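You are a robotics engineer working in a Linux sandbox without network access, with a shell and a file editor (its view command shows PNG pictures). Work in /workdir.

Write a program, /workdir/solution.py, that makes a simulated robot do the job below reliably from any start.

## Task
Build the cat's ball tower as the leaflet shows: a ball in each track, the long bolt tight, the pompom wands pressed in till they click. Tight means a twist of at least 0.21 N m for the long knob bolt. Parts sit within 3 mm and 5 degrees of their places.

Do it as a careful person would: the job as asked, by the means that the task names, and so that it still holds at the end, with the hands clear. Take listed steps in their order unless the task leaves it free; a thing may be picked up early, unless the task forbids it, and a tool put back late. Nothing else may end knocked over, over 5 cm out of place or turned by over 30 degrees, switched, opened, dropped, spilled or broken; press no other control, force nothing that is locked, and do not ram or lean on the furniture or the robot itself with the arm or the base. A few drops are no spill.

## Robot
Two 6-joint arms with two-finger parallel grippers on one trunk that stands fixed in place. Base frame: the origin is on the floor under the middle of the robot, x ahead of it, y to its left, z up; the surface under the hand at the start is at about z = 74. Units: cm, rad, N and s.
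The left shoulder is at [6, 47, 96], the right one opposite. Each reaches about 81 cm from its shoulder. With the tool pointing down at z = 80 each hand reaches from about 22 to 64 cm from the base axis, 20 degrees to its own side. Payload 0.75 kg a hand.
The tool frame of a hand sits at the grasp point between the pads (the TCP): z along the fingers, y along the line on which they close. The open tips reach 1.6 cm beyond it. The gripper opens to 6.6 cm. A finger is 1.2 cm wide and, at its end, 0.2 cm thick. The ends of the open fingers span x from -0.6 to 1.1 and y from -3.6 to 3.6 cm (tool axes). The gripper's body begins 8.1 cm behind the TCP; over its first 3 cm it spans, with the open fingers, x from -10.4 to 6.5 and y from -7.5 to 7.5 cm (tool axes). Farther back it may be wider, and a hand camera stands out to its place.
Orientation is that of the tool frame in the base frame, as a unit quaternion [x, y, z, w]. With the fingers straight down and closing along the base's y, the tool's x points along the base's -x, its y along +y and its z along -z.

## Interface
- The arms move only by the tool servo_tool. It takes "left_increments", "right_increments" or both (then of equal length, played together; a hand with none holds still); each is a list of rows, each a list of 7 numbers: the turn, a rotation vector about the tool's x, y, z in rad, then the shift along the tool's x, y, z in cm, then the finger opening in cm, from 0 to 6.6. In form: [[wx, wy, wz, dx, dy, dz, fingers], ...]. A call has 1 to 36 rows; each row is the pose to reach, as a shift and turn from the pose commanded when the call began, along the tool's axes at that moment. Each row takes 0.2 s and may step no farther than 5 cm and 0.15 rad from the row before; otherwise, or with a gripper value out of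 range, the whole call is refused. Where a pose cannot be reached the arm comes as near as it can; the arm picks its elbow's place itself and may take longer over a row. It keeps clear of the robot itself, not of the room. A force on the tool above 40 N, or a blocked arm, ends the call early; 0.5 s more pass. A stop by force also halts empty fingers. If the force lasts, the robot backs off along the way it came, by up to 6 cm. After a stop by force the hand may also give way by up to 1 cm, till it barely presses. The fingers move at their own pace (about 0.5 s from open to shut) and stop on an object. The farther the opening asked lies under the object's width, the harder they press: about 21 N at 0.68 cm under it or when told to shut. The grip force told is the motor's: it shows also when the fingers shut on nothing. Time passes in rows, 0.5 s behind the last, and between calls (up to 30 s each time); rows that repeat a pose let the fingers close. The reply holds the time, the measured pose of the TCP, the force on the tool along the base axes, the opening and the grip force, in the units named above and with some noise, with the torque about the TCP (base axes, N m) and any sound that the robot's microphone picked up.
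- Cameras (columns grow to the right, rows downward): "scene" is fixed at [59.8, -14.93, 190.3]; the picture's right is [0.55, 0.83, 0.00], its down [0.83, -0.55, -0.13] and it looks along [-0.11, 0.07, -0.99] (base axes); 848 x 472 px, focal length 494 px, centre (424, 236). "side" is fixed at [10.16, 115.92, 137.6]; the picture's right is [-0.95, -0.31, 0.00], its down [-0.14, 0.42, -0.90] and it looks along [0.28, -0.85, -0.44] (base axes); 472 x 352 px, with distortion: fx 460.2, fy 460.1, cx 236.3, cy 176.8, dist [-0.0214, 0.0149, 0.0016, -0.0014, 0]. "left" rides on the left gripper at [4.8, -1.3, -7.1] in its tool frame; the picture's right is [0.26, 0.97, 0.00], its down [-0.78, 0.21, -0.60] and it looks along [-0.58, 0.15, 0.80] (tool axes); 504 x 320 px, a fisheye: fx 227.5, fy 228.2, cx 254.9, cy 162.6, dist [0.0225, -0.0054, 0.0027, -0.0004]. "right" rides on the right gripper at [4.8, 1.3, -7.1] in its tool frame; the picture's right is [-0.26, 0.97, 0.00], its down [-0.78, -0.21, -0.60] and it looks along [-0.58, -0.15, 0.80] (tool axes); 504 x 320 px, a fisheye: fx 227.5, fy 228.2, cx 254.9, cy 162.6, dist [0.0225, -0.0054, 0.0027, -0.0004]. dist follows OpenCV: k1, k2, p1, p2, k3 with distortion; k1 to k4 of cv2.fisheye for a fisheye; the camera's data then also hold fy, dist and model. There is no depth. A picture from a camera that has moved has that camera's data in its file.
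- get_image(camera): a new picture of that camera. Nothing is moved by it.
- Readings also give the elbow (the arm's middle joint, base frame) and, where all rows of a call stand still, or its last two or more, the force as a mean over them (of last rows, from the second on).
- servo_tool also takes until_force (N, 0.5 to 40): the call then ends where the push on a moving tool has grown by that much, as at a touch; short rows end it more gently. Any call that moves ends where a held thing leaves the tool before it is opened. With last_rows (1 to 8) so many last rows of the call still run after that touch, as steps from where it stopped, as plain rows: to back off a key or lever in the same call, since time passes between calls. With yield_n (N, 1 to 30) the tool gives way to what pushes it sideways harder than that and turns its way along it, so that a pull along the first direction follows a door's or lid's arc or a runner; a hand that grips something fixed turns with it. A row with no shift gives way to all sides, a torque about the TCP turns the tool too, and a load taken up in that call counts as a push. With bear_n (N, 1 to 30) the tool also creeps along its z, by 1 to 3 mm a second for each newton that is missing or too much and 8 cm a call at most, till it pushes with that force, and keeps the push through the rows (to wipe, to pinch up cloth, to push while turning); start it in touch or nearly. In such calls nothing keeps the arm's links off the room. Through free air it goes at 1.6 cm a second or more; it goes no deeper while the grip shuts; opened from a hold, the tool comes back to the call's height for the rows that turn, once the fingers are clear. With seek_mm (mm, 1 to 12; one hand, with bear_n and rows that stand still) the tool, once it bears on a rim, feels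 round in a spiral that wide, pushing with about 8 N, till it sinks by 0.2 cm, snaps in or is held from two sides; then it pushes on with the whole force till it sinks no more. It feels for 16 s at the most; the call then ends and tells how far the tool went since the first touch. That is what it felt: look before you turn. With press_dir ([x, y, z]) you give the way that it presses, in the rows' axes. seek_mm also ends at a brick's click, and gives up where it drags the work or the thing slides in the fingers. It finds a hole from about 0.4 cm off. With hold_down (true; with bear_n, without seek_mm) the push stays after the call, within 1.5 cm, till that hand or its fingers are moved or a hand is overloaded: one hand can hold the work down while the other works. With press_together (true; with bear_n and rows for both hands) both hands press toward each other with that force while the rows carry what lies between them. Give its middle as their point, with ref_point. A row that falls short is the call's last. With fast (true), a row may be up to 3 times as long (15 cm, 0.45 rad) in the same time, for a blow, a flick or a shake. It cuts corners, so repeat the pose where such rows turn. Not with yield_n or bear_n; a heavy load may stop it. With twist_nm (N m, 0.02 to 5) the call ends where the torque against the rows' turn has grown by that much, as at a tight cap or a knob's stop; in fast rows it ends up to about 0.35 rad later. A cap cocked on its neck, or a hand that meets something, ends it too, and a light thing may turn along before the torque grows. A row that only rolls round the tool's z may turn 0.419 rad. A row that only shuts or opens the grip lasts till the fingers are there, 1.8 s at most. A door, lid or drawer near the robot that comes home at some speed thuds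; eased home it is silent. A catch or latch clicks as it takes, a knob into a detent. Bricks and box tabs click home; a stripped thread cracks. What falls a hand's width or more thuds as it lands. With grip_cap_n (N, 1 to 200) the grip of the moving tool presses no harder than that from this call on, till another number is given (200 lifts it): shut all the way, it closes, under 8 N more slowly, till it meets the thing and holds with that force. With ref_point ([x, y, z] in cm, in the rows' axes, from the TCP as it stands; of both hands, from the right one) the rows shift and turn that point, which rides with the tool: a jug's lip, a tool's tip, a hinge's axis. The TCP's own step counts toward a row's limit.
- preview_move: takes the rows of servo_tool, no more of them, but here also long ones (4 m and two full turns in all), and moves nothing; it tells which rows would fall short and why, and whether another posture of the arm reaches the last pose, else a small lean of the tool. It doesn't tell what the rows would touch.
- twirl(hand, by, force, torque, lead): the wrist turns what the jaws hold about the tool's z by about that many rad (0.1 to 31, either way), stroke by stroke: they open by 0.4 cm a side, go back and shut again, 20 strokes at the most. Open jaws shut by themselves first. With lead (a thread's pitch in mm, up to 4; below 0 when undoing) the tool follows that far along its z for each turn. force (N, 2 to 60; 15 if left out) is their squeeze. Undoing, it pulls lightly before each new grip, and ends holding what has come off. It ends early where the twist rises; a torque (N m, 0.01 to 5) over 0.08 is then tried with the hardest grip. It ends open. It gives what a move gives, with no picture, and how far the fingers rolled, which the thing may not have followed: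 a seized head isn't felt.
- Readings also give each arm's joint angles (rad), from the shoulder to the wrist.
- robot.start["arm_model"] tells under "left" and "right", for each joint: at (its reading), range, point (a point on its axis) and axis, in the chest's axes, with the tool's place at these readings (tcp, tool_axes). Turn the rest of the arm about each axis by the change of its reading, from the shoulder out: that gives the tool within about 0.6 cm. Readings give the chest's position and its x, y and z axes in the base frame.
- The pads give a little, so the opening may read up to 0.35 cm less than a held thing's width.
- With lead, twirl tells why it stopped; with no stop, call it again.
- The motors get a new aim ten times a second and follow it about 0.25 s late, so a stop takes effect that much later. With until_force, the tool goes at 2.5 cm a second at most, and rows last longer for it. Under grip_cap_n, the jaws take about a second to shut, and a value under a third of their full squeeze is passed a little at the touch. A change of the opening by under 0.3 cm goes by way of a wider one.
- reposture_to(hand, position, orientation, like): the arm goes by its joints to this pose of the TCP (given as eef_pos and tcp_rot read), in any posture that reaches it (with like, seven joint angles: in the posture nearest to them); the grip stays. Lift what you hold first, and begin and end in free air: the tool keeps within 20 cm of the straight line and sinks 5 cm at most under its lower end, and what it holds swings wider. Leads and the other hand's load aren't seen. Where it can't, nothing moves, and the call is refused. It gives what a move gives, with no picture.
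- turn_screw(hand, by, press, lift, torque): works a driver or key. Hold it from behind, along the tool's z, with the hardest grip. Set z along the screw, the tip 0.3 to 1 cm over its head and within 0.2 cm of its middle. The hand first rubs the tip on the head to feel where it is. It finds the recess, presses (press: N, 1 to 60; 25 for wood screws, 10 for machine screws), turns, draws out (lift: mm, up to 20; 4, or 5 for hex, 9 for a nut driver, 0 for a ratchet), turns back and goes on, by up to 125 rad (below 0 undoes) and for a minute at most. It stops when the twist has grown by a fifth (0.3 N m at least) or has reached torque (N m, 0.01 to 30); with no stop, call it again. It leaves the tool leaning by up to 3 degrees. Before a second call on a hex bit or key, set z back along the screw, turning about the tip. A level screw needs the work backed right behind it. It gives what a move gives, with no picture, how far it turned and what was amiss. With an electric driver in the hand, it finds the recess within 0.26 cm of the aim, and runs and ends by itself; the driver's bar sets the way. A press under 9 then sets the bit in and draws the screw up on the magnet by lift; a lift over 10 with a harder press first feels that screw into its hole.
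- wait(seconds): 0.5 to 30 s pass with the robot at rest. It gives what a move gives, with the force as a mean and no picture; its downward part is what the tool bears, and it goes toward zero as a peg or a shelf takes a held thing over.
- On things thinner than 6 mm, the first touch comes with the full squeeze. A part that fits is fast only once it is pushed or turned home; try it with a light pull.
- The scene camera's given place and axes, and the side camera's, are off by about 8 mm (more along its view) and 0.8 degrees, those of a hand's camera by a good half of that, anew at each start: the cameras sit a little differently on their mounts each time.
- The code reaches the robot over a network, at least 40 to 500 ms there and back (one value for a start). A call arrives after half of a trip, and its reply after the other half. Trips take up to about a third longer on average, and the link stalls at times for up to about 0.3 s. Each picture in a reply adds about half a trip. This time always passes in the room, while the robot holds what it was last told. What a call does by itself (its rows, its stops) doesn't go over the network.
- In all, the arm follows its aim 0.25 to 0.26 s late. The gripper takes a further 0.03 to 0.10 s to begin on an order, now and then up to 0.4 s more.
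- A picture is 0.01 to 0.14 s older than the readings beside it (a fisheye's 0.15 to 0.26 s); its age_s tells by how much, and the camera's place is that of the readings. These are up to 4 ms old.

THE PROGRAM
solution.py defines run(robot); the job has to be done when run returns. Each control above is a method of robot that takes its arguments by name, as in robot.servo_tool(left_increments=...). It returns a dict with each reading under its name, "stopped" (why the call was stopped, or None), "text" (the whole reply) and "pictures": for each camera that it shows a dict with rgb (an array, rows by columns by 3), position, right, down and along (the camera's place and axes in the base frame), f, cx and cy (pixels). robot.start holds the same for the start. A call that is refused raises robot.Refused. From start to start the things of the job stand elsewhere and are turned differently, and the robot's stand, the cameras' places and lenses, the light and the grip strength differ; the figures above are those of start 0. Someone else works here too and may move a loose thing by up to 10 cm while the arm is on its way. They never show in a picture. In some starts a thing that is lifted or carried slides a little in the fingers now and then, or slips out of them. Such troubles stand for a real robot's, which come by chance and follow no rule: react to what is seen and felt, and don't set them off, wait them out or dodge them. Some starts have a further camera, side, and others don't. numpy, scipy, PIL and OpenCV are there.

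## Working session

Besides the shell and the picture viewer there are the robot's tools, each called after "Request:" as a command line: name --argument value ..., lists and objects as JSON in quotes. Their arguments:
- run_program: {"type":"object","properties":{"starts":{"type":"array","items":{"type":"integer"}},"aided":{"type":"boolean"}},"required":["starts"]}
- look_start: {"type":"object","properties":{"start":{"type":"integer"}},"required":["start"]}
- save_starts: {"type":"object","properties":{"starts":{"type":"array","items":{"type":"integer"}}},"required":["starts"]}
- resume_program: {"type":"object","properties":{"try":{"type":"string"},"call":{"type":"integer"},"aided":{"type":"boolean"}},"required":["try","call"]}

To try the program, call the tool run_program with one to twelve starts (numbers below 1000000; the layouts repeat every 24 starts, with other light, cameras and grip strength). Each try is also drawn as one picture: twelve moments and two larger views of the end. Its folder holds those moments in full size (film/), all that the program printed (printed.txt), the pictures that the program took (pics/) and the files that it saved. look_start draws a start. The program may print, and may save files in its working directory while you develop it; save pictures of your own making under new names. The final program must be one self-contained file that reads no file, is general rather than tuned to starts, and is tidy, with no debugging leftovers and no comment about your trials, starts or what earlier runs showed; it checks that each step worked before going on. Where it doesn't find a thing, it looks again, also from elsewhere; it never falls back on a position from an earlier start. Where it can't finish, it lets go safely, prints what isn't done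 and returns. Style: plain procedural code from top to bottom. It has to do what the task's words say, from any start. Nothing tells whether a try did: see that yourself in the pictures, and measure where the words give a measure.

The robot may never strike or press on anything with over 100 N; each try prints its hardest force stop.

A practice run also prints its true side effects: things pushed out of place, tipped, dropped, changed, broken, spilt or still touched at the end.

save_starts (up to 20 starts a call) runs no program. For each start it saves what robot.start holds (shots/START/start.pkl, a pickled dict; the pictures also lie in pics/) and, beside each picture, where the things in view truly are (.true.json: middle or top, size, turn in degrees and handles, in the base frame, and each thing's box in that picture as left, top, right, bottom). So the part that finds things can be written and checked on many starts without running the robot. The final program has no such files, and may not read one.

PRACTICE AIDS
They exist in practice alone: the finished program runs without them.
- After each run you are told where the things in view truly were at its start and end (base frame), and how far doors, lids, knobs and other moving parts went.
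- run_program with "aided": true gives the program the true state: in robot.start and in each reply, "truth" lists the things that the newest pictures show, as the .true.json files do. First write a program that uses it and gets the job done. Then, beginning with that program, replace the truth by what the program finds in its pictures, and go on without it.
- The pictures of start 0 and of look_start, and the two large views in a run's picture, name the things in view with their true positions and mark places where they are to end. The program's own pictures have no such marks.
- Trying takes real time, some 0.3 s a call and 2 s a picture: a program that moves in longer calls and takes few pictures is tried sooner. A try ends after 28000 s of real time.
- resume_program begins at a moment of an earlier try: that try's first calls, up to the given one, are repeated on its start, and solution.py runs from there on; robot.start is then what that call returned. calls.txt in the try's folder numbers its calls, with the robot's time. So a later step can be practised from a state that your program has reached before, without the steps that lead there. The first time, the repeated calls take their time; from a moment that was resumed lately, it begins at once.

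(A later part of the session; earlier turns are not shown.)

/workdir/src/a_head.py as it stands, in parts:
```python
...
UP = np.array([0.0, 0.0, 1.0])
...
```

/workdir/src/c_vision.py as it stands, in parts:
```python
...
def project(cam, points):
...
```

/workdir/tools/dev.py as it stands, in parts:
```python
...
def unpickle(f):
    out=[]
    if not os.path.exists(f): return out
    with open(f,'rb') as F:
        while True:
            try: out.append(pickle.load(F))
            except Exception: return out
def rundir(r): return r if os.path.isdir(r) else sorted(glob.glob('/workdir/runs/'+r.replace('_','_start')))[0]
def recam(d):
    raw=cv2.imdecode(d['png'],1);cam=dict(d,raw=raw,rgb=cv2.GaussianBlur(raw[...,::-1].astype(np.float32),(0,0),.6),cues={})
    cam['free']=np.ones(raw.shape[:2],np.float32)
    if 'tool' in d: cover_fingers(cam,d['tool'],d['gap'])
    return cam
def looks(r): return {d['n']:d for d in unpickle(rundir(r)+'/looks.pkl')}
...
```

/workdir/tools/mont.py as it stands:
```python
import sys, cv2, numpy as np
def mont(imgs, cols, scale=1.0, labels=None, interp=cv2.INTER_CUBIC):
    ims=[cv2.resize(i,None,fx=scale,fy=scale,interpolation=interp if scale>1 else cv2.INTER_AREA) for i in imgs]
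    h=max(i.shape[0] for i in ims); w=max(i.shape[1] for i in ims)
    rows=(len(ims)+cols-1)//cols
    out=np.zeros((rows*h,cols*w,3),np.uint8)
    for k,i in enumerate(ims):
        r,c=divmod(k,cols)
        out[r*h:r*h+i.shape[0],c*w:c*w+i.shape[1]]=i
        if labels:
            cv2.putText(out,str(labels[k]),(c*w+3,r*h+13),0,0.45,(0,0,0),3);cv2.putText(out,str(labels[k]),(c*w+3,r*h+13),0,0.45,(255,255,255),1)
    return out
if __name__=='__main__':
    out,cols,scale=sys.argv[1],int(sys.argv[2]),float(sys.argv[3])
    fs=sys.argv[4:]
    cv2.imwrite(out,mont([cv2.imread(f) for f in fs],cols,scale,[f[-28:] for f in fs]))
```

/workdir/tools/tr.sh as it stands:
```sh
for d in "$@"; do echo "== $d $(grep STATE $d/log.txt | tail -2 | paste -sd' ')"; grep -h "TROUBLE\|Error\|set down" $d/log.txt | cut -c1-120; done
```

Request:
run_program --starts '[0,1,2,4,11,16,3,5,8,9,13,21]' --aided true

```text
start 0: the program ran to its end; ended at 167 s after 91 calls; force stops 0; side effects: none; picture: runs/011_start0/film.png
truly, at the start (base frame, cm): ball tower base middle [52.5, -6.0, 75.4], turned -90.0 degrees; wide ball track middle [56.5, 27.8, 75.9], turned -90.0 degrees; narrow ball track middle [58.8, -41.2, 75.9], turned -89.0 degrees; tower roof middle [38.9, -29.2, 76.7], turned -2.0 degrees; tower post middle [42.4, 43.0, 76.4], turned 97.0 degrees; tower post middle [32.3, 15.6, 76.4], turned -65.0 degrees; tower post middle [31.3, 20.0, 76.4], turned -11.0 degrees; tower post middle [38.5, 31.9, 77.3], turned 90.0 degrees; tower post middle [36.1, -10.0, 76.4], turned -161.0 degrees; tower post middle [37.4, 43.6, 76.4], turned -148.0 degrees; tower post middle [30.8, 32.0, 76.4], turned 21.0 degrees; tower post middle [39.0, 15.4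, 77.3], turned -95.0 degrees; tower post middle [56.2, 15.5, 77.3], turned 101.0 degrees; cat ball middle [44.1, 9.7, 76.7], turned -35.0 degrees; cat ball middle [33.5, -3.8, 75.8], turned 175.0 degrees; cat ball middle [51.5, 11.4, 76.7], turned -94.0 degrees
truly, at the end (base frame, cm): ball tower base middle [52.5, -6.0, 75.4], turned -90.0 degrees; wide ball track middle [53.1, -5.8, 77.8], turned -90.0 degrees; narrow ball track middle [58.8, -41.2, 75.9], turned -89.0 degrees; tower roof middle [38.9, -29.2, 76.7], turned -2.0 degrees; tower post middle [42.4, 43.0, 76.4], turned 97.0 degrees; tower post middle [32.3, 15.6, 76.4], turned -65.0 degrees; tower post middle [31.3, 20.0, 76.4], turned -11.0 degrees; tower post middle [38.5, 31.9, 77.3], turned 90.0 degrees; tower post middle [36.1, -10.0, 76.4], turned -161.0 degrees; tower post middle [37.4, 43.6, 76.4], turned -148.0 degrees; tower post middle [30.8, 32.0, 76.4], turned 21.0 degrees; tower post middle [39.0, 15.4, 77.3], turned -95.0 degrees; tower post middle [56.2, 15.5, 77.3], turned 101.0 degrees; cat ball middle [44.1, 9.7, 76.7], turned -35.0 degrees; cat ball middle [33.5, -3.8, 75.8], turned 175.0 degrees; cat ball middle [51.5, 11.4, 76.7], turned -94.0 degrees
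Trouble('the wide is not where it was seen')
done 0 7

start 1: the program ran to its end; ended at 685 s after 461 calls; force stops 0; side effects: none; picture: runs/011_start1/film.png
truly, at the start (base frame, cm): ball tower base middle [52.5, -1.0, 75.4], turned -90.0 degrees; wide ball track middle [55.8, 31.8, 75.9], turned 0.0 degrees; narrow ball track middle [56.4, -36.5, 75.9], turned -94.0 degrees; tower roof middle [40.8, -22.9, 76.7], turned -94.0 degrees; tower post middle [32.1, 23.6, 76.4], turned -24.0 degrees; tower post middle [52.6, 47.4, 76.4], turned 177.0 degrees; tower post middle [34.6, 16.6, 77.3], turned -135.0 degrees; tower post middle [36.5, 22.8, 77.3], turned 147.0 degrees; tower post middle [33.0, -10.4, 76.4], turned 60.0 degrees; tower post middle [41.5, 19.2, 77.3], turned 13.0 degrees; tower post middle [55.3, 18.9, 77.3], turned -23.0 degrees; tower post middle [30.6, 35.3, 76.4], turned 23.0 degrees; tower post middle [32.4, 8.2, 76.4], turned 89.0 degrees; cat ball middle [63.5, 17.3, 76.9], turned 90.0 degrees; cat ball middle [44.2, 14.6, 76.7], turned -179.0 degrees; cat ball middle [35.0, 3.4, 75.8], turned 158.0 degrees
truly, at the end (base frame, cm): ball tower base middle [52.5, -1.0, 75.4], turned -90.0 degrees; wide ball track middle [52.6, -0.7, 77.8], turned -90.0 degrees; narrow ball track middle [56.1, -36.9, 75.9], turned -104.0 degrees; tower roof middle [65.0, -27.8, 77.9], turned 31.0 degrees; tower post middle [32.1, 23.6, 76.4], turned -24.0 degrees; tower post middle [52.6, 47.4, 76.4], turned 177.0 degrees; tower post middle [34.6, 16.6, 77.3], turned -135.0 degrees; tower post middle [36.5, 22.8, 77.3], turned 147.0 degrees; tower post middle [33.0, -10.4, 76.4], turned 60.0 degrees; tower post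 middle [41.5, 19.2, 77.3], turned 13.0 degrees; tower post middle [55.3, 18.9, 77.3], turned -23.0 degrees; tower post middle [30.6, 35.3, 76.4], turned 23.0 degrees; tower post middle [32.4, 8.2, 76.4], turned 89.0 degrees; cat ball middle [63.5, 17.3, 76.9], turned 90.0 degrees; cat ball middle [44.2, 14.6, 76.7], turned -179.0 degrees; cat ball middle [35.0, 3.4, 75.8], turned 158.0 degrees
Trouble('the wand is not where it was seen')
done 4 7

start 2: the program ran to its end; ended at 694 s after 372 calls; force stops 0; side effects: none; picture: runs/011_start2/film.png
truly, at the start (base frame, cm): ball tower base middle [48.3, -15.6, 75.4], turned -90.0 degrees; wide ball track middle [51.5, 17.8, 75.9], turned -90.0 degrees; narrow ball track middle [52.0, -50.6, 75.9], turned -93.0 degrees; tower roof middle [36.1, -37.4, 76.7], turned -93.0 degrees; tower post middle [33.2, 7.2, 77.3], turned -41.0 degrees; tower post middle [37.0, 22.7, 77.3], turned 19.0 degrees; tower post middle [32.9, 39.8, 76.4], turned -113.0 degrees; tower post middle [39.0, 2.4, 77.3], turned 159.0 degrees; tower post middle [35.6, 34.4, 76.4], turned -11.0 degrees; tower post middle [29.1, 33.8, 76.4], turned 116.0 degrees; tower post middle [27.7, -9.4, 76.4], turned 7.0 degrees; tower post middle [34.7, -0.9, 77.3], turned -170.0 degrees; tower post middle [30.2, -5.4, 76.4], turned -91.0 degrees; cat ball middle [58.5, 2.3, 76.9], turned 90.0 degrees; cat ball middle [51.0, 2.3, 76.9], turned 90.0 degrees; cat ball middle [31.1, -15.3, 75.8], turned -17.0 degrees
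truly, at the end (base frame, cm): ball tower base middle [48.3, -15.6, 75.4], turned -90.0 degrees; wide ball track middle [48.4, -15.8, 77.8], turned 151.0 degrees; narrow ball track middle [52.0, -50.6, 75.9], turned -93.0 degrees; tower roof middle [48.2, -15.9, 80.6], turned -78.0 degrees; tower post middle [35.7, 8.7, 77.3], turned -41.0 degrees; tower post middle [37.0, 23.2, 75.7], turned 129.0 degrees; tower post middle [32.9, 39.8, 76.4], turned -113.0 degrees; tower post middle [41.5, 3.9, 77.3], turned 159.0 degrees; tower post middle [35.6, 34.4, 76.4], turned -11.0 degrees; tower post middle [29.1, 33.8, 76.4], turned 116.0 degrees; tower post middle [31.6, -8.6, 76.4], turned 3.0 degrees; tower post middle [37.2, 0.6, 77.3], turned -170.0 degrees; tower post middle [28.2, -3.4, 74.8], turned 71.0 degrees; cat ball middle [61.0, 3.7, 76.9], turned 90.0 degrees; cat ball middle [53.5, 3.7, 76.9], turned 90.0 degrees; cat ball middle [31.1, -15.3, 75.8], turned -17.0 degrees
Trouble("the bolt's knob is not to be seen")
done 5 7

start 4: the program ran to its end; ended at 426 s after 271 calls; force stops 0; side effects: none; picture: runs/011_start4/film.png
truly, at the start (base frame, cm): ball tower base middle [46.3, -26.7, 75.4], turned -88.0 degrees; wide ball track middle [51.5, 7.8, 75.9], turned -90.0 degrees; narrow ball track middle [53.0, -61.3, 75.9], turned -90.0 degrees; tower roof middle [36.5, -48.8, 76.7], turned -90.0 degrees; tower post middle [29.0, 25.8, 76.4], turned -11.0 degrees; tower post middle [26.1, -13.9, 76.4], turned 144.0 degrees; tower post middle [26.6, -5.7, 76.4], turned 50.0 degrees; tower post middle [25.6, -0.4, 76.4], turned -86.0 degrees; tower post middle [61.3, -15.3, 76.4], turned 91.0 degrees; tower post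 middle [33.4, 14.2, 77.3], turned -38.0 degrees; tower post middle [30.0, -20.6, 76.4], turned -32.0 degrees; tower post middle [37.7, 24.4, 76.4], turned -162.0 degrees; tower post middle [26.0, -24.2, 76.4], turned 137.0 degrees; cat ball middle [40.9, -11.1, 76.7], turned -93.0 degrees; cat ball middle [40.1, 3.5, 76.7], turned 143.0 degrees; cat ball middle [42.8, -5.0, 76.7], turned 9.0 degrees
truly, at the end (base frame, cm): ball tower base middle [46.3, -26.7, 75.4], turned -88.0 degrees; wide ball track middle [46.2, -26.9, 77.8], turned -87.0 degrees; narrow ball track middle [53.0, -61.3, 75.9], turned -90.0 degrees; tower roof middle [37.2, -48.5, 76.7], turned -68.0 degrees; tower post middle [29.0, 25.8, 76.4], turned -11.0 degrees; tower post middle [26.1, -13.9, 76.4], turned 144.0 degrees; tower post middle [26.6, -5.7, 76.4], turned 50.0 degrees; tower post middle [25.6, -0.4, 76.4], turned -86.0 degrees; tower post middle [61.3, -15.3, 76.4], turned 91.0 degrees; tower post middle [33.4, 14.2, 77.3], turned -38.0 degrees; tower post middle [30.0, -20.6, 76.4], turned -32.0 degrees; tower post middle [37.7, 24.4, 76.4], turned -162.0 degrees; tower post middle [26.0, -24.2, 76.4], turned 137.0 degrees; cat ball middle [40.9, -11.1, 76.7], turned -93.0 degrees; cat ball middle [40.1, 3.5, 76.7], turned 143.0 degrees; cat ball middle [42.8, -5.0, 76.7], turned 9.0 degrees
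Trouble('the wand is not where it was seen')
done 2 7

start 11: the program ran to its end; ended at 105 s after 42 calls; force stops 0; side effects: none; picture: runs/011_start11/film.png
truly, at the start (base frame, cm): ball tower base middle [52.5, -26.0, 75.4], turned -90.0 degrees; wide ball track middle [56.5, 7.8, 75.9], turned -90.0 degrees; narrow ball track middle [58.0, -61.3, 75.9], turned -90.0 degrees; tower roof middle [41.5, -48.8, 76.7], turned -90.0 degrees; tower post middle [33.6, 21.3, 76.4], turned -2.0 degrees; tower post middle [43.5, -3.4, 77.3], turned -37.0 degrees; tower post middle [30.8, 6.4, 76.4], turned 65.0 degrees; tower post middle [34.2, -19.4, 76.4], turned 40.0 degrees; tower post middle [42.5, -8.4, 77.3], turned 43.0 degrees; tower post middle [38.1, -0.3, 75.7], turned -25.0 degrees; tower post middle [34.5, -8.9, 77.3], turned 54.0 degrees; tower post middle [37.4, 27.7, 76.4], turned 77.0 degrees; tower post middle [39.1, 15.4, 77.3], turned 9.0 degrees; cat ball middle [63.5, -7.7, 76.9], turned 90.0 degrees; cat ball middle [56.0, -7.7, 76.9], turned 90.0 degrees; cat ball middle [48.5, -7.7, 76.9], turned 90.0 degrees
truly, at the end (base frame, cm): ball tower base middle [52.5, -26.0, 75.4], turned -90.0 degrees; wide ball track middle [56.5, 7.8, 75.9], turned -90.0 degrees; narrow ball track middle [58.0, -61.3, 75.9], turned -90.0 degrees; tower roof middle [41.5, -48.8, 76.7], turned -90.0 degrees; tower post middle [33.6, 21.3, 76.4], turned -2.0 degrees; tower post middle [43.5, -3.4, 77.3], turned -37.0 degrees; tower post middle [30.8, 6.4, 76.4], turned 65.0 degrees; tower post middle [34.2, -19.4, 76.4], turned 40.0 degrees; tower post middle [42.5, -8.4, 77.3], turned 43.0 degrees; tower post middle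 [38.1, -0.3, 75.7], turned -25.0 degrees; tower post middle [34.5, -8.9, 77.3], turned 54.0 degrees; tower post middle [37.4, 27.7, 76.4], turned 77.0 degrees; tower post middle [39.1, 15.4, 77.3], turned 9.0 degrees; cat ball middle [63.5, -7.7, 76.9], turned 90.0 degrees; cat ball middle [56.0, -7.7, 76.9], turned 90.0 degrees; cat ball middle [48.5, -7.7, 76.9], turned 90.0 degrees
Trouble("the base's holes are not to be seen")
done 0 7

start 16: the program ran to its end; ended at 623 s after 384 calls; force stops 1, the hardest at 41 N; side effects: none; picture: runs/011_start16/film.png
truly, at the start (base frame, cm): ball tower base middle [57.5, -16.0, 75.4], turned -90.0 degrees; wide ball track middle [61.5, 17.8, 75.9], turned -90.0 degrees; narrow ball track middle [63.0, -51.3, 75.9], turned -90.0 degrees; tower roof middle [46.5, -38.8, 76.7], turned -90.0 degrees; tower post middle [35.7, 18.3, 76.4], turned 146.0 degrees; tower post middle [37.4, 9.2, 76.4], turned 6.0 degrees; tower post middle [40.4, 1.6, 77.3], turned -71.0 degrees; tower post middle [38.6, -22.3, 76.4], turned 44.0 degrees; tower post middle [46.2, 32.8, 76.4], turned -109.0 degrees; tower post middle [40.2, -3.4, 76.4], turned 118.0 degrees; tower post middle [40.0, -9.8, 76.4], turned -50.0 degrees; tower post middle [42.9, -22.6, 76.4], turned 65.0 degrees; tower post middle [42.4, 32.1, 76.4], turned -62.0 degrees; cat ball middle [57.6, 2.2, 76.7], turned 4.0 degrees; cat ball middle [54.0, 26.9, 76.7], turned 82.0 degrees; cat ball middle [46.6, 2.6, 76.7], turned 176.0 degrees
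truly, at the end (base frame, cm): ball tower base middle [57.5, -16.0, 75.4], turned -90.0 degrees; wide ball track middle [57.7, -16.1, 77.8], turned 150.0 degrees; narrow ball track middle [67.6, -49.3, 75.9], turned -93.0 degrees; tower roof middle [57.6, -16.6, 80.6], turned -84.0 degrees; tower post middle [35.7, 18.3, 76.4], turned 146.0 degrees; tower post middle [37.4, 9.2, 76.4], turned 6.0 degrees; tower post middle [40.4, 1.6, 77.3], turned -71.0 degrees; tower post middle [38.6, -22.3, 76.4], turned 44.0 degrees; tower post middle [46.0, 32.8, 76.4], turned -105.0 degrees; tower post middle [40.2, -3.4, 76.4], turned 118.0 degrees; tower post middle [40.0, -9.8, 76.4], turned -50.0 degrees; tower post middle [42.9, -22.6, 76.4], turned 65.0 degrees; tower post middle [42.4, 32.1, 76.4], turned -62.0 degrees; cat ball middle [57.6, 2.2, 76.7], turned 4.0 degrees; cat ball middle [46.4, 38.0, 75.8], turned -71.0 degrees; cat ball middle [46.6, 2.6, 76.7], turned 176.0 degrees
Trouble('no hand can get at a bolt')
done 5 7

start 3: the program ran to its end; ended at 574 s after 371 calls; force stops 0; side effects: none; picture: runs/011_start3/film.png
truly, at the start (base frame, cm): ball tower base middle [52.5, -21.0, 75.4], turned -90.0 degrees; wide ball track middle [56.5, 12.8, 75.9], turned -90.0 degrees; narrow ball track middle [57.5, -61.5, 75.9], turned 91.0 degrees; tower roof middle [41.5, -43.8, 76.7], turned -90.0 degrees; tower post middle [40.6, 30.5, 76.4], turned -175.0 degrees; tower post middle [39.9, 14.8, 77.3], turned -17.0 degrees; tower post middle [30.8, 9.8, 76.4], turned -100.0 degrees; tower post middle [36.8, -11.3, 76.4], turned 134.0 degrees; tower post middle [33.8, 3.3, 75.7], turned -78.0 degrees; tower post middle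 [46.2, 25.6, 76.4], turned -73.0 degrees; tower post middle [35.8, 29.6, 76.4], turned 129.0 degrees; tower post middle [32.4, -7.4, 76.4], turned 61.0 degrees; tower post middle [37.0, -18.5, 76.4], turned 167.0 degrees; cat ball middle [66.9, -4.4, 76.7], turned 154.0 degrees; cat ball middle [50.3, -4.7, 76.7], turned 164.0 degrees; cat ball middle [38.0, -1.9, 76.7], turned -70.0 degrees
truly, at the end (base frame, cm): ball tower base middle [52.5, -21.0, 75.4], turned -90.0 degrees; wide ball track middle [52.5, -21.0, 80.8], turned -91.0 degrees; narrow ball track middle [57.5, -61.5, 75.9], turned 91.0 degrees; tower roof middle [41.5, -43.8, 76.7], turned -90.0 degrees; tower post middle [51.3, -23.1, 83.3], turned -28.0 degrees; tower post middle [51.4, -18.9, 83.3], turned -112.0 degrees; tower post middle [54.9, -21.0, 78.3], turned -108.0 degrees; tower post middle [51.3, -18.9, 78.3], turned 36.0 degrees; tower post middle [33.8, 3.3, 75.7], turned -78.0 degrees; tower post middle [46.2, 25.6, 76.4], turned -73.0 degrees; tower post middle [35.8, 29.6, 76.4], turned 129.0 degrees; tower post middle [51.3, -23.0, 78.3], turned 24.0 degrees; tower post middle [54.9, -21.0, 83.3], turned -148.0 degrees; cat ball middle [66.9, -4.4, 76.7], turned 154.0 degrees; cat ball middle [47.8, -28.9, 77.1], turned 166.0 degrees; cat ball middle [56.2, -14.5, 82.1], turned -66.0 degrees
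Trouble('no hand can get at a ball')
done 8 7

start 5: the program ran to its end; ended at 741 s after 488 calls; force stops 0; side effects: none; picture: runs/011_start5/film.png
truly, at the start (base frame, cm): ball tower base middle [50.0, -11.0, 75.4], turned 88.0 degrees; wide ball track middle [51.5, 22.8, 75.9], turned -90.0 degrees; narrow ball track middle [52.5, -54.1, 75.9], turned -102.0 degrees; tower roof middle [36.5, -33.8, 76.7], turned -90.0 degrees; tower post middle [48.8, 7.3, 77.3], turned 122.0 degrees; tower post middle [35.8, 32.3, 77.3], turned -102.0 degrees; tower post middle [32.5, 44.5, 76.4], turned 125.0 degrees; tower post middle [27.3, 38.5, 76.4], turned 163.0 degrees; tower post middle [35.9, 18.6, 77.3], turned 176.0 degrees; tower post middle [29.8, -2.3, 76.4], turned 81.0 degrees; tower post middle [38.1, 6.5, 77.3], turned 40.0 degrees; tower post middle [30.6, -10.6, 76.4], turned -177.0 degrees; tower post middle [27.8, 14.3, 76.4], turned 93.0 degrees; cat ball middle [61.1, 6.6, 76.7], turned 13.0 degrees; cat ball middle [27.1, -17.6, 75.8], turned -93.0 degrees; cat ball middle [33.9, -20.5, 75.8], turned 125.0 degrees
truly, at the end (base frame, cm): ball tower base middle [50.0, -11.0, 75.4], turned 89.0 degrees; wide ball track middle [50.0, -11.0, 80.8], turned -152.0 degrees; narrow ball track middle [52.5, -54.1, 75.9], turned -102.0 degrees; tower roof middle [36.5, -33.8, 76.7], turned -90.0 degrees; tower post middle [35.8, 32.3, 77.3], turned -101.0 degrees; tower post middle [32.5, 44.5, 76.4], turned 125.0 degrees; tower post middle [27.3, 38.5, 76.4], turned 163.0 degrees; tower post middle [47.6, -11.0, 83.3], turned -110.0 degrees; tower post middle [51.2, -8.9, 83.3], turned 99.0 degrees; tower post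 middle [51.1, -13.1, 83.3], turned 121.0 degrees; cat ball middle [46.7, -4.1, 82.1], turned -2.0 degrees; cat ball middle [46.1, -17.4, 82.1], turned -84.0 degrees; cat ball middle [45.2, -18.7, 77.1], turned 162.0 degrees; long knob bolt middle [57.3, -34.4, 75.9], turned -1.0 degrees; pompom wand middle [33.4, -60.2, 78.8], turned 35.0 degrees; pompom wand middle [30.1, -46.1, 79.7], turned -33.0 degrees
Trouble('no ball is to be seen')
done 8 7

start 8: the program ran to its end; ended at 944 s after 553 calls; force stops 2, the hardest at 41 N; side effects: none; picture: runs/011_start8/film.png
truly, at the start (base frame, cm): ball tower base middle [52.5, -11.0, 75.4], turned -90.0 degrees; wide ball track middle [57.4, 22.2, 75.9], turned -91.0 degrees; narrow ball track middle [58.9, -53.2, 75.9], turned 6.0 degrees; tower roof middle [41.5, -33.8, 76.7], turned -90.0 degrees; tower post middle [34.7, 41.6, 76.4], turned -104.0 degrees; tower post middle [43.8, 37.3, 74.8], turned -11.0 degrees; tower post middle [34.5, -8.9, 76.4], turned 14.0 degrees; tower post middle [39.3, 5.5, 77.3], turned 55.0 degrees; tower post middle [32.6, 37.4, 76.4], turned -1.0 degrees; tower post middle [30.8, 19.6, 76.4], turned 39.0 degrees; tower post middle [34.3, 0.0, 74.8], turned -169.0 degrees; tower post middle [39.9, 19.1, 77.3], turned -148.0 degrees; tower post middle [37.8, -2.4, 76.4], turned 100.0 degrees; cat ball middle [64.3, 6.6, 76.9], turned 89.0 degrees; cat ball middle [37.2, -14.8, 75.8], turned -85.0 degrees; cat ball middle [42.5, 12.5, 76.7], turned -151.0 degrees
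truly, at the end (base frame, cm): ball tower base middle [52.5, -11.0, 75.4], turned -90.0 degrees; wide ball track middle [52.1, -10.1, 81.3], turned -88.0 degrees; narrow ball track middle [51.5, -9.1, 86.2], turned 33.0 degrees; tower roof middle [41.5, -33.8, 76.7], turned -90.0 degrees; tower post middle [34.7, 41.6, 76.4], turned -104.0 degrees; tower post middle [43.8, 37.3, 74.8], turned -11.0 degrees; tower post middle [51.1, -8.6, 78.4], turned -53.0 degrees; tower post middle [54.9, -11.0, 78.3], turned 37.0 degrees; tower post middle [53.7, -8.5, 88.9], turned -136.0 degrees; tower post middle [50.7, -11.7, 84.0], turned -26.0 degrees; tower post middle [54.2, -9.5, 84.0], turned -179.0 degrees; tower post middle [50.5, -7.6, 83.3], turned -58.0 degrees; tower post middle [51.3, -13.1, 78.3], turned 122.0 degrees; cat ball middle [46.3, -4.7, 81.1], turned -147.0 degrees; cat ball middle [47.9, -19.2, 77.1], turned -42.0 degrees; cat ball middle [49.2, -2.6, 81.0], turned -85.0 degrees
Trouble('the arm was stopped on its way')
done 11 7

start 9: the program ran to its end; ended at 994 s after 573 calls; force stops 0; side effects: tower narrow is still touched; picture: runs/011_start9/film.png
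truly, at the start (base frame, cm): ball tower base middle [52.5, -21.0, 75.4], turned -90.0 degrees; wide ball track middle [56.5, 12.8, 75.9], turned -90.0 degrees; narrow ball track middle [58.0, -56.3, 75.9], turned -90.0 degrees; tower roof middle [41.5, -43.8, 76.7], turned -90.0 degrees; tower post middle [57.5, -1.8, 77.3], turned -157.0 degrees; tower post middle [40.2, 5.7, 77.3], turned -32.0 degrees; tower post middle [33.8, -1.4, 77.3], turned 179.0 degrees; tower post middle [59.2, -8.8, 74.8], turned 31.0 degrees; tower post middle [31.0, 11.4, 76.4], turned 43.0 degrees; tower post middle [32.5, 18.7, 76.4], turned -121.0 degrees; tower post middle [38.2, 9.8, 77.3], turned 106.0 degrees; tower post middle [38.7, 27.5, 76.4], turned -84.0 degrees; tower post middle [39.7, 0.0, 77.3], turned -58.0 degrees; cat ball middle [33.4, -10.4, 75.8], turned 33.0 degrees; cat ball middle [52.3, -1.0, 76.7], turned 134.0 degrees; cat ball middle [45.8, -4.6, 76.7], turned -13.0 degrees
truly, at the end (base frame, cm): ball tower base middle [52.3, -21.3, 75.4], turned -89.0 degrees; wide ball track middle [52.4, -22.0, 81.2], turned -76.0 degrees; narrow ball track middle [52.5, -22.6, 88.5], turned -74.0 degrees; tower roof middle [41.5, -43.8, 76.7], turned -90.0 degrees; tower post middle [51.2, -19.2, 78.3], turned 152.0 degrees; tower post middle [52.2, -24.8, 83.3], turned -26.0 degrees; tower post middle [51.4, -23.8, 78.4], turned 166.0 degrees; tower post middle [54.6, -21.3, 78.3], turned -95.0 degrees; tower post middle [55.1, -21.9, 83.4], turned 50.0 degrees; tower post middle [32.5, 18.7, 76.4], turned -121.0 degrees; tower post middle [38.2, 9.8, 77.3], turned 106.0 degrees; tower post middle [38.7, 27.5, 76.4], turned -84.0 degrees; tower post middle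 [51.1, -20.8, 84.1], turned -81.0 degrees; cat ball middle [56.0, -29.1, 80.8], turned 79.0 degrees; cat ball middle [58.8, -26.9, 80.8], turned 165.0 degrees; cat ball middle [50.8, -30.7, 77.1], turned 102.0 degrees
Trouble('the tower is not where it was')
done 9 7

start 13: the program ran to its end; ended at 727 s after 470 calls; force stops 0; side effects: none; picture: runs/011_start13/film.png
truly, at the start (base frame, cm): ball tower base middle [46.7, -26.2, 75.4], turned -93.0 degrees; wide ball track middle [51.5, 7.8, 75.9], turned -90.0 degrees; narrow ball track middle [53.0, -61.3, 75.9], turned -90.0 degrees; tower roof middle [36.5, -48.8, 76.7], turned -90.0 degrees; tower post middle [27.2, 1.2, 76.4], turned -119.0 degrees; tower post middle [27.8, -20.9, 76.4], turned 27.0 degrees; tower post middle [38.6, -3.0, 77.3], turned -164.0 degrees; tower post middle [37.6, 25.5, 76.4], turned -143.0 degrees; tower post middle [38.6, 14.9, 75.7], turned 153.0 degrees; tower post middle [30.2, 19.9, 76.4], turned 120.0 degrees; tower post middle [27.5, -16.4, 76.4], turned 93.0 degrees; tower post middle [29.0, 24.5, 76.4], turned 51.0 degrees; tower post middle [31.8, -21.6, 76.4], turned -17.0 degrees; cat ball middle [60.5, -9.8, 76.7], turned 93.0 degrees; cat ball middle [45.5, -6.1, 76.7], turned 10.0 degrees; cat ball middle [37.0, -9.1, 76.7], turned 158.0 degrees
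truly, at the end (base frame, cm): ball tower base middle [46.7, -26.2, 75.4], turned -93.0 degrees; wide ball track middle [46.6, -26.2, 80.8], turned -94.0 degrees; narrow ball track middle [53.0, -61.3, 75.9], turned -90.0 degrees; tower roof middle [36.5, -48.8, 76.7], turned -90.0 degrees; tower post middle [49.1, -26.4, 83.3], turned -23.0 degrees; tower post middle [37.6, 25.5, 76.4], turned -143.0 degrees; tower post middle [38.6, 14.9, 75.7], turned 153.0 degrees; tower post middle [45.3, -28.2, 83.3], turned 120.0 degrees; tower post middle [45.6, -24.1, 83.3], turned -12.0 degrees; tower post middle [29.0, 24.5, 76.4], turned 51.0 degrees; cat ball middle [37.3, -26.0, 77.1], turned 73.0 degrees; cat ball middle [42.5, -32.6, 82.1], turned 25.0 degrees; cat ball middle [50.8, -20.0, 82.1], turned 165.0 degrees; long knob bolt middle [63.8, -11.3, 75.0], turned -3.0 degrees; pompom wand middle [48.0, -48.7, 79.7], turned 83.0 degrees; pompom wand middle [35.1, -71.6, 78.8], turned 7.0 degrees
Trouble('no ball is to be seen')
done 8 7

start 21: the program ran to its end; ended at 950 s after 730 calls; force stops 1, the hardest at 40 N; side effects: tower narrow is still touched; picture: runs/011_start21/film.png
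truly, at the start (base frame, cm): ball tower base middle [52.5, -16.0, 75.4], turned -90.0 degrees; wide ball track middle [54.2, 16.1, 75.9], turned 0.0 degrees; narrow ball track middle [58.0, -51.3, 75.9], turned -90.0 degrees; tower roof middle [41.5, -38.8, 76.7], turned -90.0 degrees; tower post middle [43.0, 38.1, 76.4], turned -9.0 degrees; tower post middle [42.0, 34.0, 76.4], turned 34.0 degrees; tower post middle [44.4, 32.3, 74.8], turned 31.0 degrees; tower post middle [40.7, 5.7, 77.3], turned -9.0 degrees; tower post middle [37.6, 33.9, 76.4], turned -60.0 degrees; tower post middle [31.1, 4.4, 74.8], turned 155.0 degrees; tower post middle [69.3, 8.6, 76.4], turned -112.0 degrees; tower post middle [32.1, 33.0, 76.4], turned 126.0 degrees; tower post middle [34.7, -7.9, 76.4], turned -157.0 degrees; cat ball middle [62.4, -0.8, 76.7], turned -8.0 degrees; cat ball middle [56.0, 2.3, 76.9], turned 90.0 degrees; cat ball middle [31.8, 22.0, 75.8], turned -91.0 degrees
truly, at the end (base frame, cm): ball tower base middle [52.5, -16.0, 75.4], turned -90.0 degrees; wide ball track middle [52.5, -15.6, 81.5], turned 36.0 degrees; narrow ball track middle [51.4, -14.4, 86.9], turned -86.0 degrees; tower roof middle [41.5, -38.8, 76.7], turned -90.0 degrees; tower post middle [50.6, -13.2, 83.4], turned 29.0 degrees; tower post middle [41.9, 34.0, 76.4], turned 34.0 degrees; tower post middle [51.3, -17.3, 84.2], turned 13.0 degrees; tower post middle [54.9, -16.0, 78.3], turned -24.0 degrees; tower post middle [51.3, -18.0, 78.3], turned -114.0 degrees; tower post middle [31.1, 4.4, 74.8], turned 155.0 degrees; tower post middle [69.3, 8.6, 76.4], turned -112.0 degrees; tower post middle [54.3, -14.8, 84.1], turned 59.0 degrees; tower post middle [51.2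, -13.9, 78.3], turned 128.0 degrees; cat ball middle [47.8, -23.8, 77.1], turned -1.0 degrees; cat ball middle [47.6, -9.4, 81.0], turned 101.0 degrees; cat ball middle [50.9, -7.9, 81.1], turned -6.0 degrees
Trouble('the narrow is not to be seen over the tower')
done 9 7
```

```bash
cd /workdir; sh tools/tr.sh runs/011_* | cut -c1-100
```

```text
== runs/011_start0 [15 35s] STATE 0 [91 166s] STATE end
[58 88s] TROUBLE the wide does not sit in its place
[66 107s] TROUBLE the wide is not where it was seen
[71 119s] TROUBLE the wide is not where it was seen
[76 131s] TROUBLE the wide is not where it was seen
[81 143s] TROUBLE the wide is not where it was seen
[86 155s] TROUBLE the wide is not where it was seen
[91 166s] TROUBLE the wide is not where it was seen
== runs/011_start1 [196 338s] STATE 4 [461 685s] STATE end
[89 169s] TROUBLE the arm was stopped on its way
[351 511s] TROUBLE the wand does not go into its place
[434 609s] TROUBLE the tower is not where it was
[436 614s] set down wand 0.49
[444 636s] TROUBLE the tower is not where it was
[451 654s] TROUBLE the wand is not where it was seen
[455 666s] TROUBLE the wand is not where it was seen
[461 685s] TROUBLE the wand is not where it was seen
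== runs/011_start11 [42 105s] STATE end
[6 15s] TROUBLE the base's holes are not to be seen
[12 30s] TROUBLE the base's holes are not to be seen
[18 45s] TROUBLE the base's holes are not to be seen
[24 59s] TROUBLE the base's holes are not to be seen
[30 74s] TROUBLE the base's holes are not to be seen
[36 90s] TROUBLE the base's holes are not to be seen
[42 105s] TROUBLE the base's holes are not to be seen
== runs/011_start13 [310 460s] STATE 8 [470 727s] STATE end
[331 499s] TROUBLE the ball does not sit in its place
[352 532s] TROUBLE the ball does not sit in its place
[357 541s] TROUBLE the ball is not where it was seen
[386 589s] TROUBLE no ball is to be seen
[414 635s] TROUBLE no ball is to be seen
[442 681s] TROUBLE no ball is to be seen
[470 727s] TROUBLE no ball is to be seen
== runs/011_start16 [280 418s] STATE 5 [384 623s] STATE end
[284 430s] TROUBLE the bolt is not where it was seen
[289 446s] TROUBLE the arm was stopped on its way
[300 470s] TROUBLE the arm was stopped on its way
[317 502s] TROUBLE no hand can get at a bolt
[332 529s] TROUBLE no hand can get at a bolt
[360 579s] TROUBLE no bolt is to be seen
[384 623s] TROUBLE no hand can get at a bolt
== runs/011_start2 [341 634s] STATE tighten [372 694s] STATE end
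[249 443s] TROUBLE the bolt is not to be seen over the tower
[279 509s] TROUBLE the bolt is not to be seen over the tower
[283 524s] set down bolt 0.8
[332 616s] TROUBLE the bolt does not sit in its place
[346 645s] TROUBLE the bolt's knob is not to be seen
[353 658s] TROUBLE the bolt's knob is not to be seen
[362 675s] TROUBLE the bolt's knob is not to be seen
[372 694s] TROUBLE the bolt's knob is not to be seen
== runs/011_start21 [572 796s] STATE 9 [730 950s] STATE end
[105 149s] TROUBLE the arm was stopped on its way
[483 654s] TROUBLE the ball does not sit in its place
[502 679s] TROUBLE the tower is not where it was
[506 686s] set down ball 0.22
[529 725s] TROUBLE the tower is not where it was
[537 740s] TROUBLE the tower is not where it was
[541 746s] set down ball 0.22
[568 794s] TROUBLE the ball does not sit in its place
[730 950s] TROUBLE the narrow is not to be seen over the tower
== runs/011_start3 [336 512s] STATE 8 [371 570s] STATE end
[357 549s] TROUBLE the ball does not sit in its place
[361 552s] TROUBLE no hand can get at a ball
[364 558s] TROUBLE no hand can get at a ball
[366 562s] TROUBLE no hand can get at a ball
[368 566s] TROUBLE no hand can get at a ball
[370 570s] TROUBLE no hand can get at a ball
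[371 570s] TROUBLE no hand can get at a ball
== runs/011_start4 [129 190s] STATE 2 [271 426s] STATE end
[86 138s] TROUBLE a part slipped out of the fingers
[185 267s] TROUBLE the wand does not sit in its place
[204 297s] TROUBLE the tower is not where it was
[206 302s] set down wand 2.09
[250 368s] TROUBLE the tower is not where it was
[255 384s] TROUBLE the tower is not where it was
[257 389s] set down wand 1.64
[265 412s] TROUBLE the tower is not where it was
[271 426s] TROUBLE the wand is not where it was seen
== runs/011_start5 [328 473s] STATE 8 [488 741s] STATE end
[348 509s] TROUBLE the ball does not sit in its place
[370 545s] TROUBLE the ball does not sit in its place
[376 555s] TROUBLE the ball is not where it was seen
[404 601s] TROUBLE no ball is to be seen
[432 648s] TROUBLE no ball is to be seen
[460 694s] TROUBLE no ball is to be seen
[488 741s] TROUBLE no ball is to be seen
== runs/011_start8 [535 891s] STATE 11 [553 944s] STATE end
[229 384s] TROUBLE the fingers do not get to the post
[405 671s] TROUBLE the ball does not sit in its place
[428 711s] TROUBLE the ball does not sit in its place
[484 802s] TROUBLE the arm was stopped on its way
[495 824s] TROUBLE the post has gone from under the hand
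[543 916s] TROUBLE the post has gone from under the hand
[553 944s] TROUBLE the arm was stopped on its way
== runs/011_start9 [463 804s] STATE 9 [573 994s] STATE end
[34 77s] TROUBLE the fingers do not get to the post
[202 379s] TROUBLE the wide has gone from under the hand
[408 701s] TROUBLE the ball does not sit in its place
[432 739s] TROUBLE the tower is not where it was
[435 746s] set down ball 0.34
[526 888s] TROUBLE the tower is not where it was
[541 922s] TROUBLE the tower is not where it was
[545 933s] set down narrow 3.5
[573 994s] TROUBLE the tower is not where it was
```

```bash
cd /workdir && grep -h -B3 "balls" runs/011_start{13,5,3,8,9,21}/log.txt | grep "balls\|look" | cut -c1-120 | paste - - | head -30
```

```text
[149 237s] look 45 scene	[149 237s] balls [(np.float64(0.91), np.float64(8.94)), (np.float64(0.32), np.float64(3.6)), (np.float64(0.32), np.float
[331 499s] look 98 scene	[331 499s] balls [(np.float64(0.3), np.float64(8.39)), (np.float64(0.25), np.float64(8.64)), (np.float64(0.24), np.float
[334 500s] look 100 scene	[334 500s] balls [(np.float64(0.29), np.float64(8.36)), (np.float64(0.27), np.float64(8.39)), (np.float64(0.25), np.floa
[352 532s] look 106 scene	[352 532s] balls [(np.float64(0.34), np.float64(8.27)), (np.float64(0.3), np.float64(8.36)), (np.float64(0.26), np.float
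[355 534s] look 108 scene	[355 534s] balls [(np.float64(0.36), np.float64(8.34)), (np.float64(0.32), np.float64(8.41)), (np.float64(0.2), np.float
[145 228s] look 46 scene	[145 228s] balls [(np.float64(0.91), np.float64(9.56)), (np.float64(0.37), np.float64(3.12)), (np.float64(0.37), np.floa
[348 509s] look 103 scene	[348 509s] balls [(np.float64(0.45), np.float64(10.75)), (np.float64(0.45), np.float64(8.14)), (np.float64(0.26), np.flo
[352 513s] look 105 scene	[352 513s] balls [(np.float64(0.47), np.float64(10.53)), (np.float64(0.44), np.float64(8.01)), (np.float64(0.24), np.flo
[370 545s] look 111 scene	[370 545s] balls [(np.float64(0.47), np.float64(9.85)), (np.float64(0.44), np.float64(7.36)), (np.float64(0.4), np.float
[374 548s] look 113 scene	[374 548s] balls [(np.float64(0.48), np.float64(10.52)), (np.float64(0.43), np.float64(7.98)), (np.float64(0.4), np.floa
[144 227s] look 46 scene	[144 227s] balls [(np.float64(0.91), np.float64(9.39)), (np.float64(0.3), np.float64(13.62)), (np.float64(0.3), np.float
[357 549s] look 109 scene	[357 549s] balls [(np.float64(0.34), np.float64(8.22)), (np.float64(0.29), np.float64(9.08)), (np.float64(0.28), np.floa
[361 552s] look 111 scene	[361 552s] balls [(np.float64(0.36), np.float64(8.27)), (np.float64(0.31), np.float64(9.08)), (np.float64(0.3), np.float
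[143 242s] look 45 scene	[143 242s] balls [(np.float64(0.91), np.float64(9.33)), (np.float64(0.37), np.float64(2.82)), (np.float64(0.36), np.floa
[405 671s] look 117 scene	[405 671s] balls [(np.float64(0.42), np.float64(10.51)), (np.float64(0.4), np.float64(8.73)), (np.float64(0.24), np.floa
[409 674s] look 119 scene	[409 674s] balls [(np.float64(0.43), np.float64(7.84)), (np.float64(0.42), np.float64(10.37)), (np.float64(0.26), np.flo
[428 711s] look 125 scene	[428 711s] balls [(np.float64(0.6), np.float64(9.73)), (np.float64(0.56), np.float64(10.19)), (np.float64(0.4), np.float
[432 714s] look 127 scene	[432 714s] balls [(np.float64(0.62), np.float64(11.16)), (np.float64(0.57), np.float64(8.07)), (np.float64(0.4), np.floa
[197 368s] look 59 scene	[197 368s] balls [(np.float64(0.91), np.float64(9.28)), (np.float64(0.34), np.float64(3.06)), (np.float64(0.34), np.floa
[408 701s] look 119 scene	[408 701s] balls [(np.float64(0.42), np.float64(10.36)), (np.float64(0.35), np.float64(8.27)), (np.float64(0.26), np.flo
[411 703s] look 121 scene	[411 703s] balls [(np.float64(0.41), np.float64(10.02)), (np.float64(0.35), np.float64(7.98)), (np.float64(0.23), np.flo
[442 765s] look 129 scene	[442 765s] balls [(np.float64(0.37), np.float64(8.17)), (np.float64(0.29), np.float64(7.13)), (np.float64(0.24), np.floa
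[463 804s] look 135 scene	[463 804s] balls [(np.float64(0.54), np.float64(8.16)), (np.float64(0.38), np.float64(8.62)), (np.float64(0.31), np.floa
[178 266s] look 54 scene	[178 266s] balls [(np.float64(0.91), np.float64(8.82)), (np.float64(0.29), np.float64(2.61)), (np.float64(0.28), np.floa
[483 654s] look 133 scene	[483 654s] balls [(np.float64(0.29), np.float64(8.63)), (np.float64(0.28), np.float64(7.51)), (np.float64(0.27), np.floa
[487 657s] look 135 scene	[487 657s] balls [(np.float64(0.28), np.float64(7.87)), (np.float64(0.28), np.float64(0.37)), (np.float64(0.27), np.floa
[513 700s] look 143 scene	[513 700s] balls [(np.float64(0.45), np.float64(8.88)), (np.float64(0.27), np.float64(8.52)), (np.float64(0.26), np.floa
[548 761s] look 154 scene	[548 761s] balls [(np.float64(0.35), np.float64(7.76)), (np.float64(0.25), np.float64(8.48)), (np.float64(0.24), np.floa
[568 794s] look 160 scene	[568 794s] balls [(np.float64(0.5), np.float64(6.5)), (np.float64(0.26), np.float64(8.72)), (np.float64(0.23), np.float6
[572 796s] look 162 scene	[572 796s] balls [(np.float64(0.51), np.float64(6.51)), (np.float64(0.23), np.float64(9.11)), (np.float64(0.22), np.floa
```

```bash
cd /workdir && cat > tools/t_ball.py <<'E'
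from dev import *
ims=[]
for r,n in (('011_13',98),('011_5',103),('011_3',109),('011_8',117),('011_9',119),('011_21',133),('011_8',125),('011_9',129),('011_21',143),('011_21',160)):
    cam=recam(looks(r)[n]);S=unpickle(rundir(r)+'/states.pkl')[-1];c=S[4]['tower'][:3,3]
    u=project(cam,c+5*UP).astype(int);im=cam['raw'][u[1]-65:u[1]+65,u[0]-65:u[0]+65]
    im=cv2.resize(im,None,fx=2,fy=2,interpolation=cv2.INTER_CUBIC);cv2.putText(im,f'{r}:{n}',(3,12),0,.45,(255,255,255),1);ims.append(im)
cv2.imwrite('v/a.png',mont(ims,5))
E
python3 tools/t_ball.py
```

```text
(no output)
```

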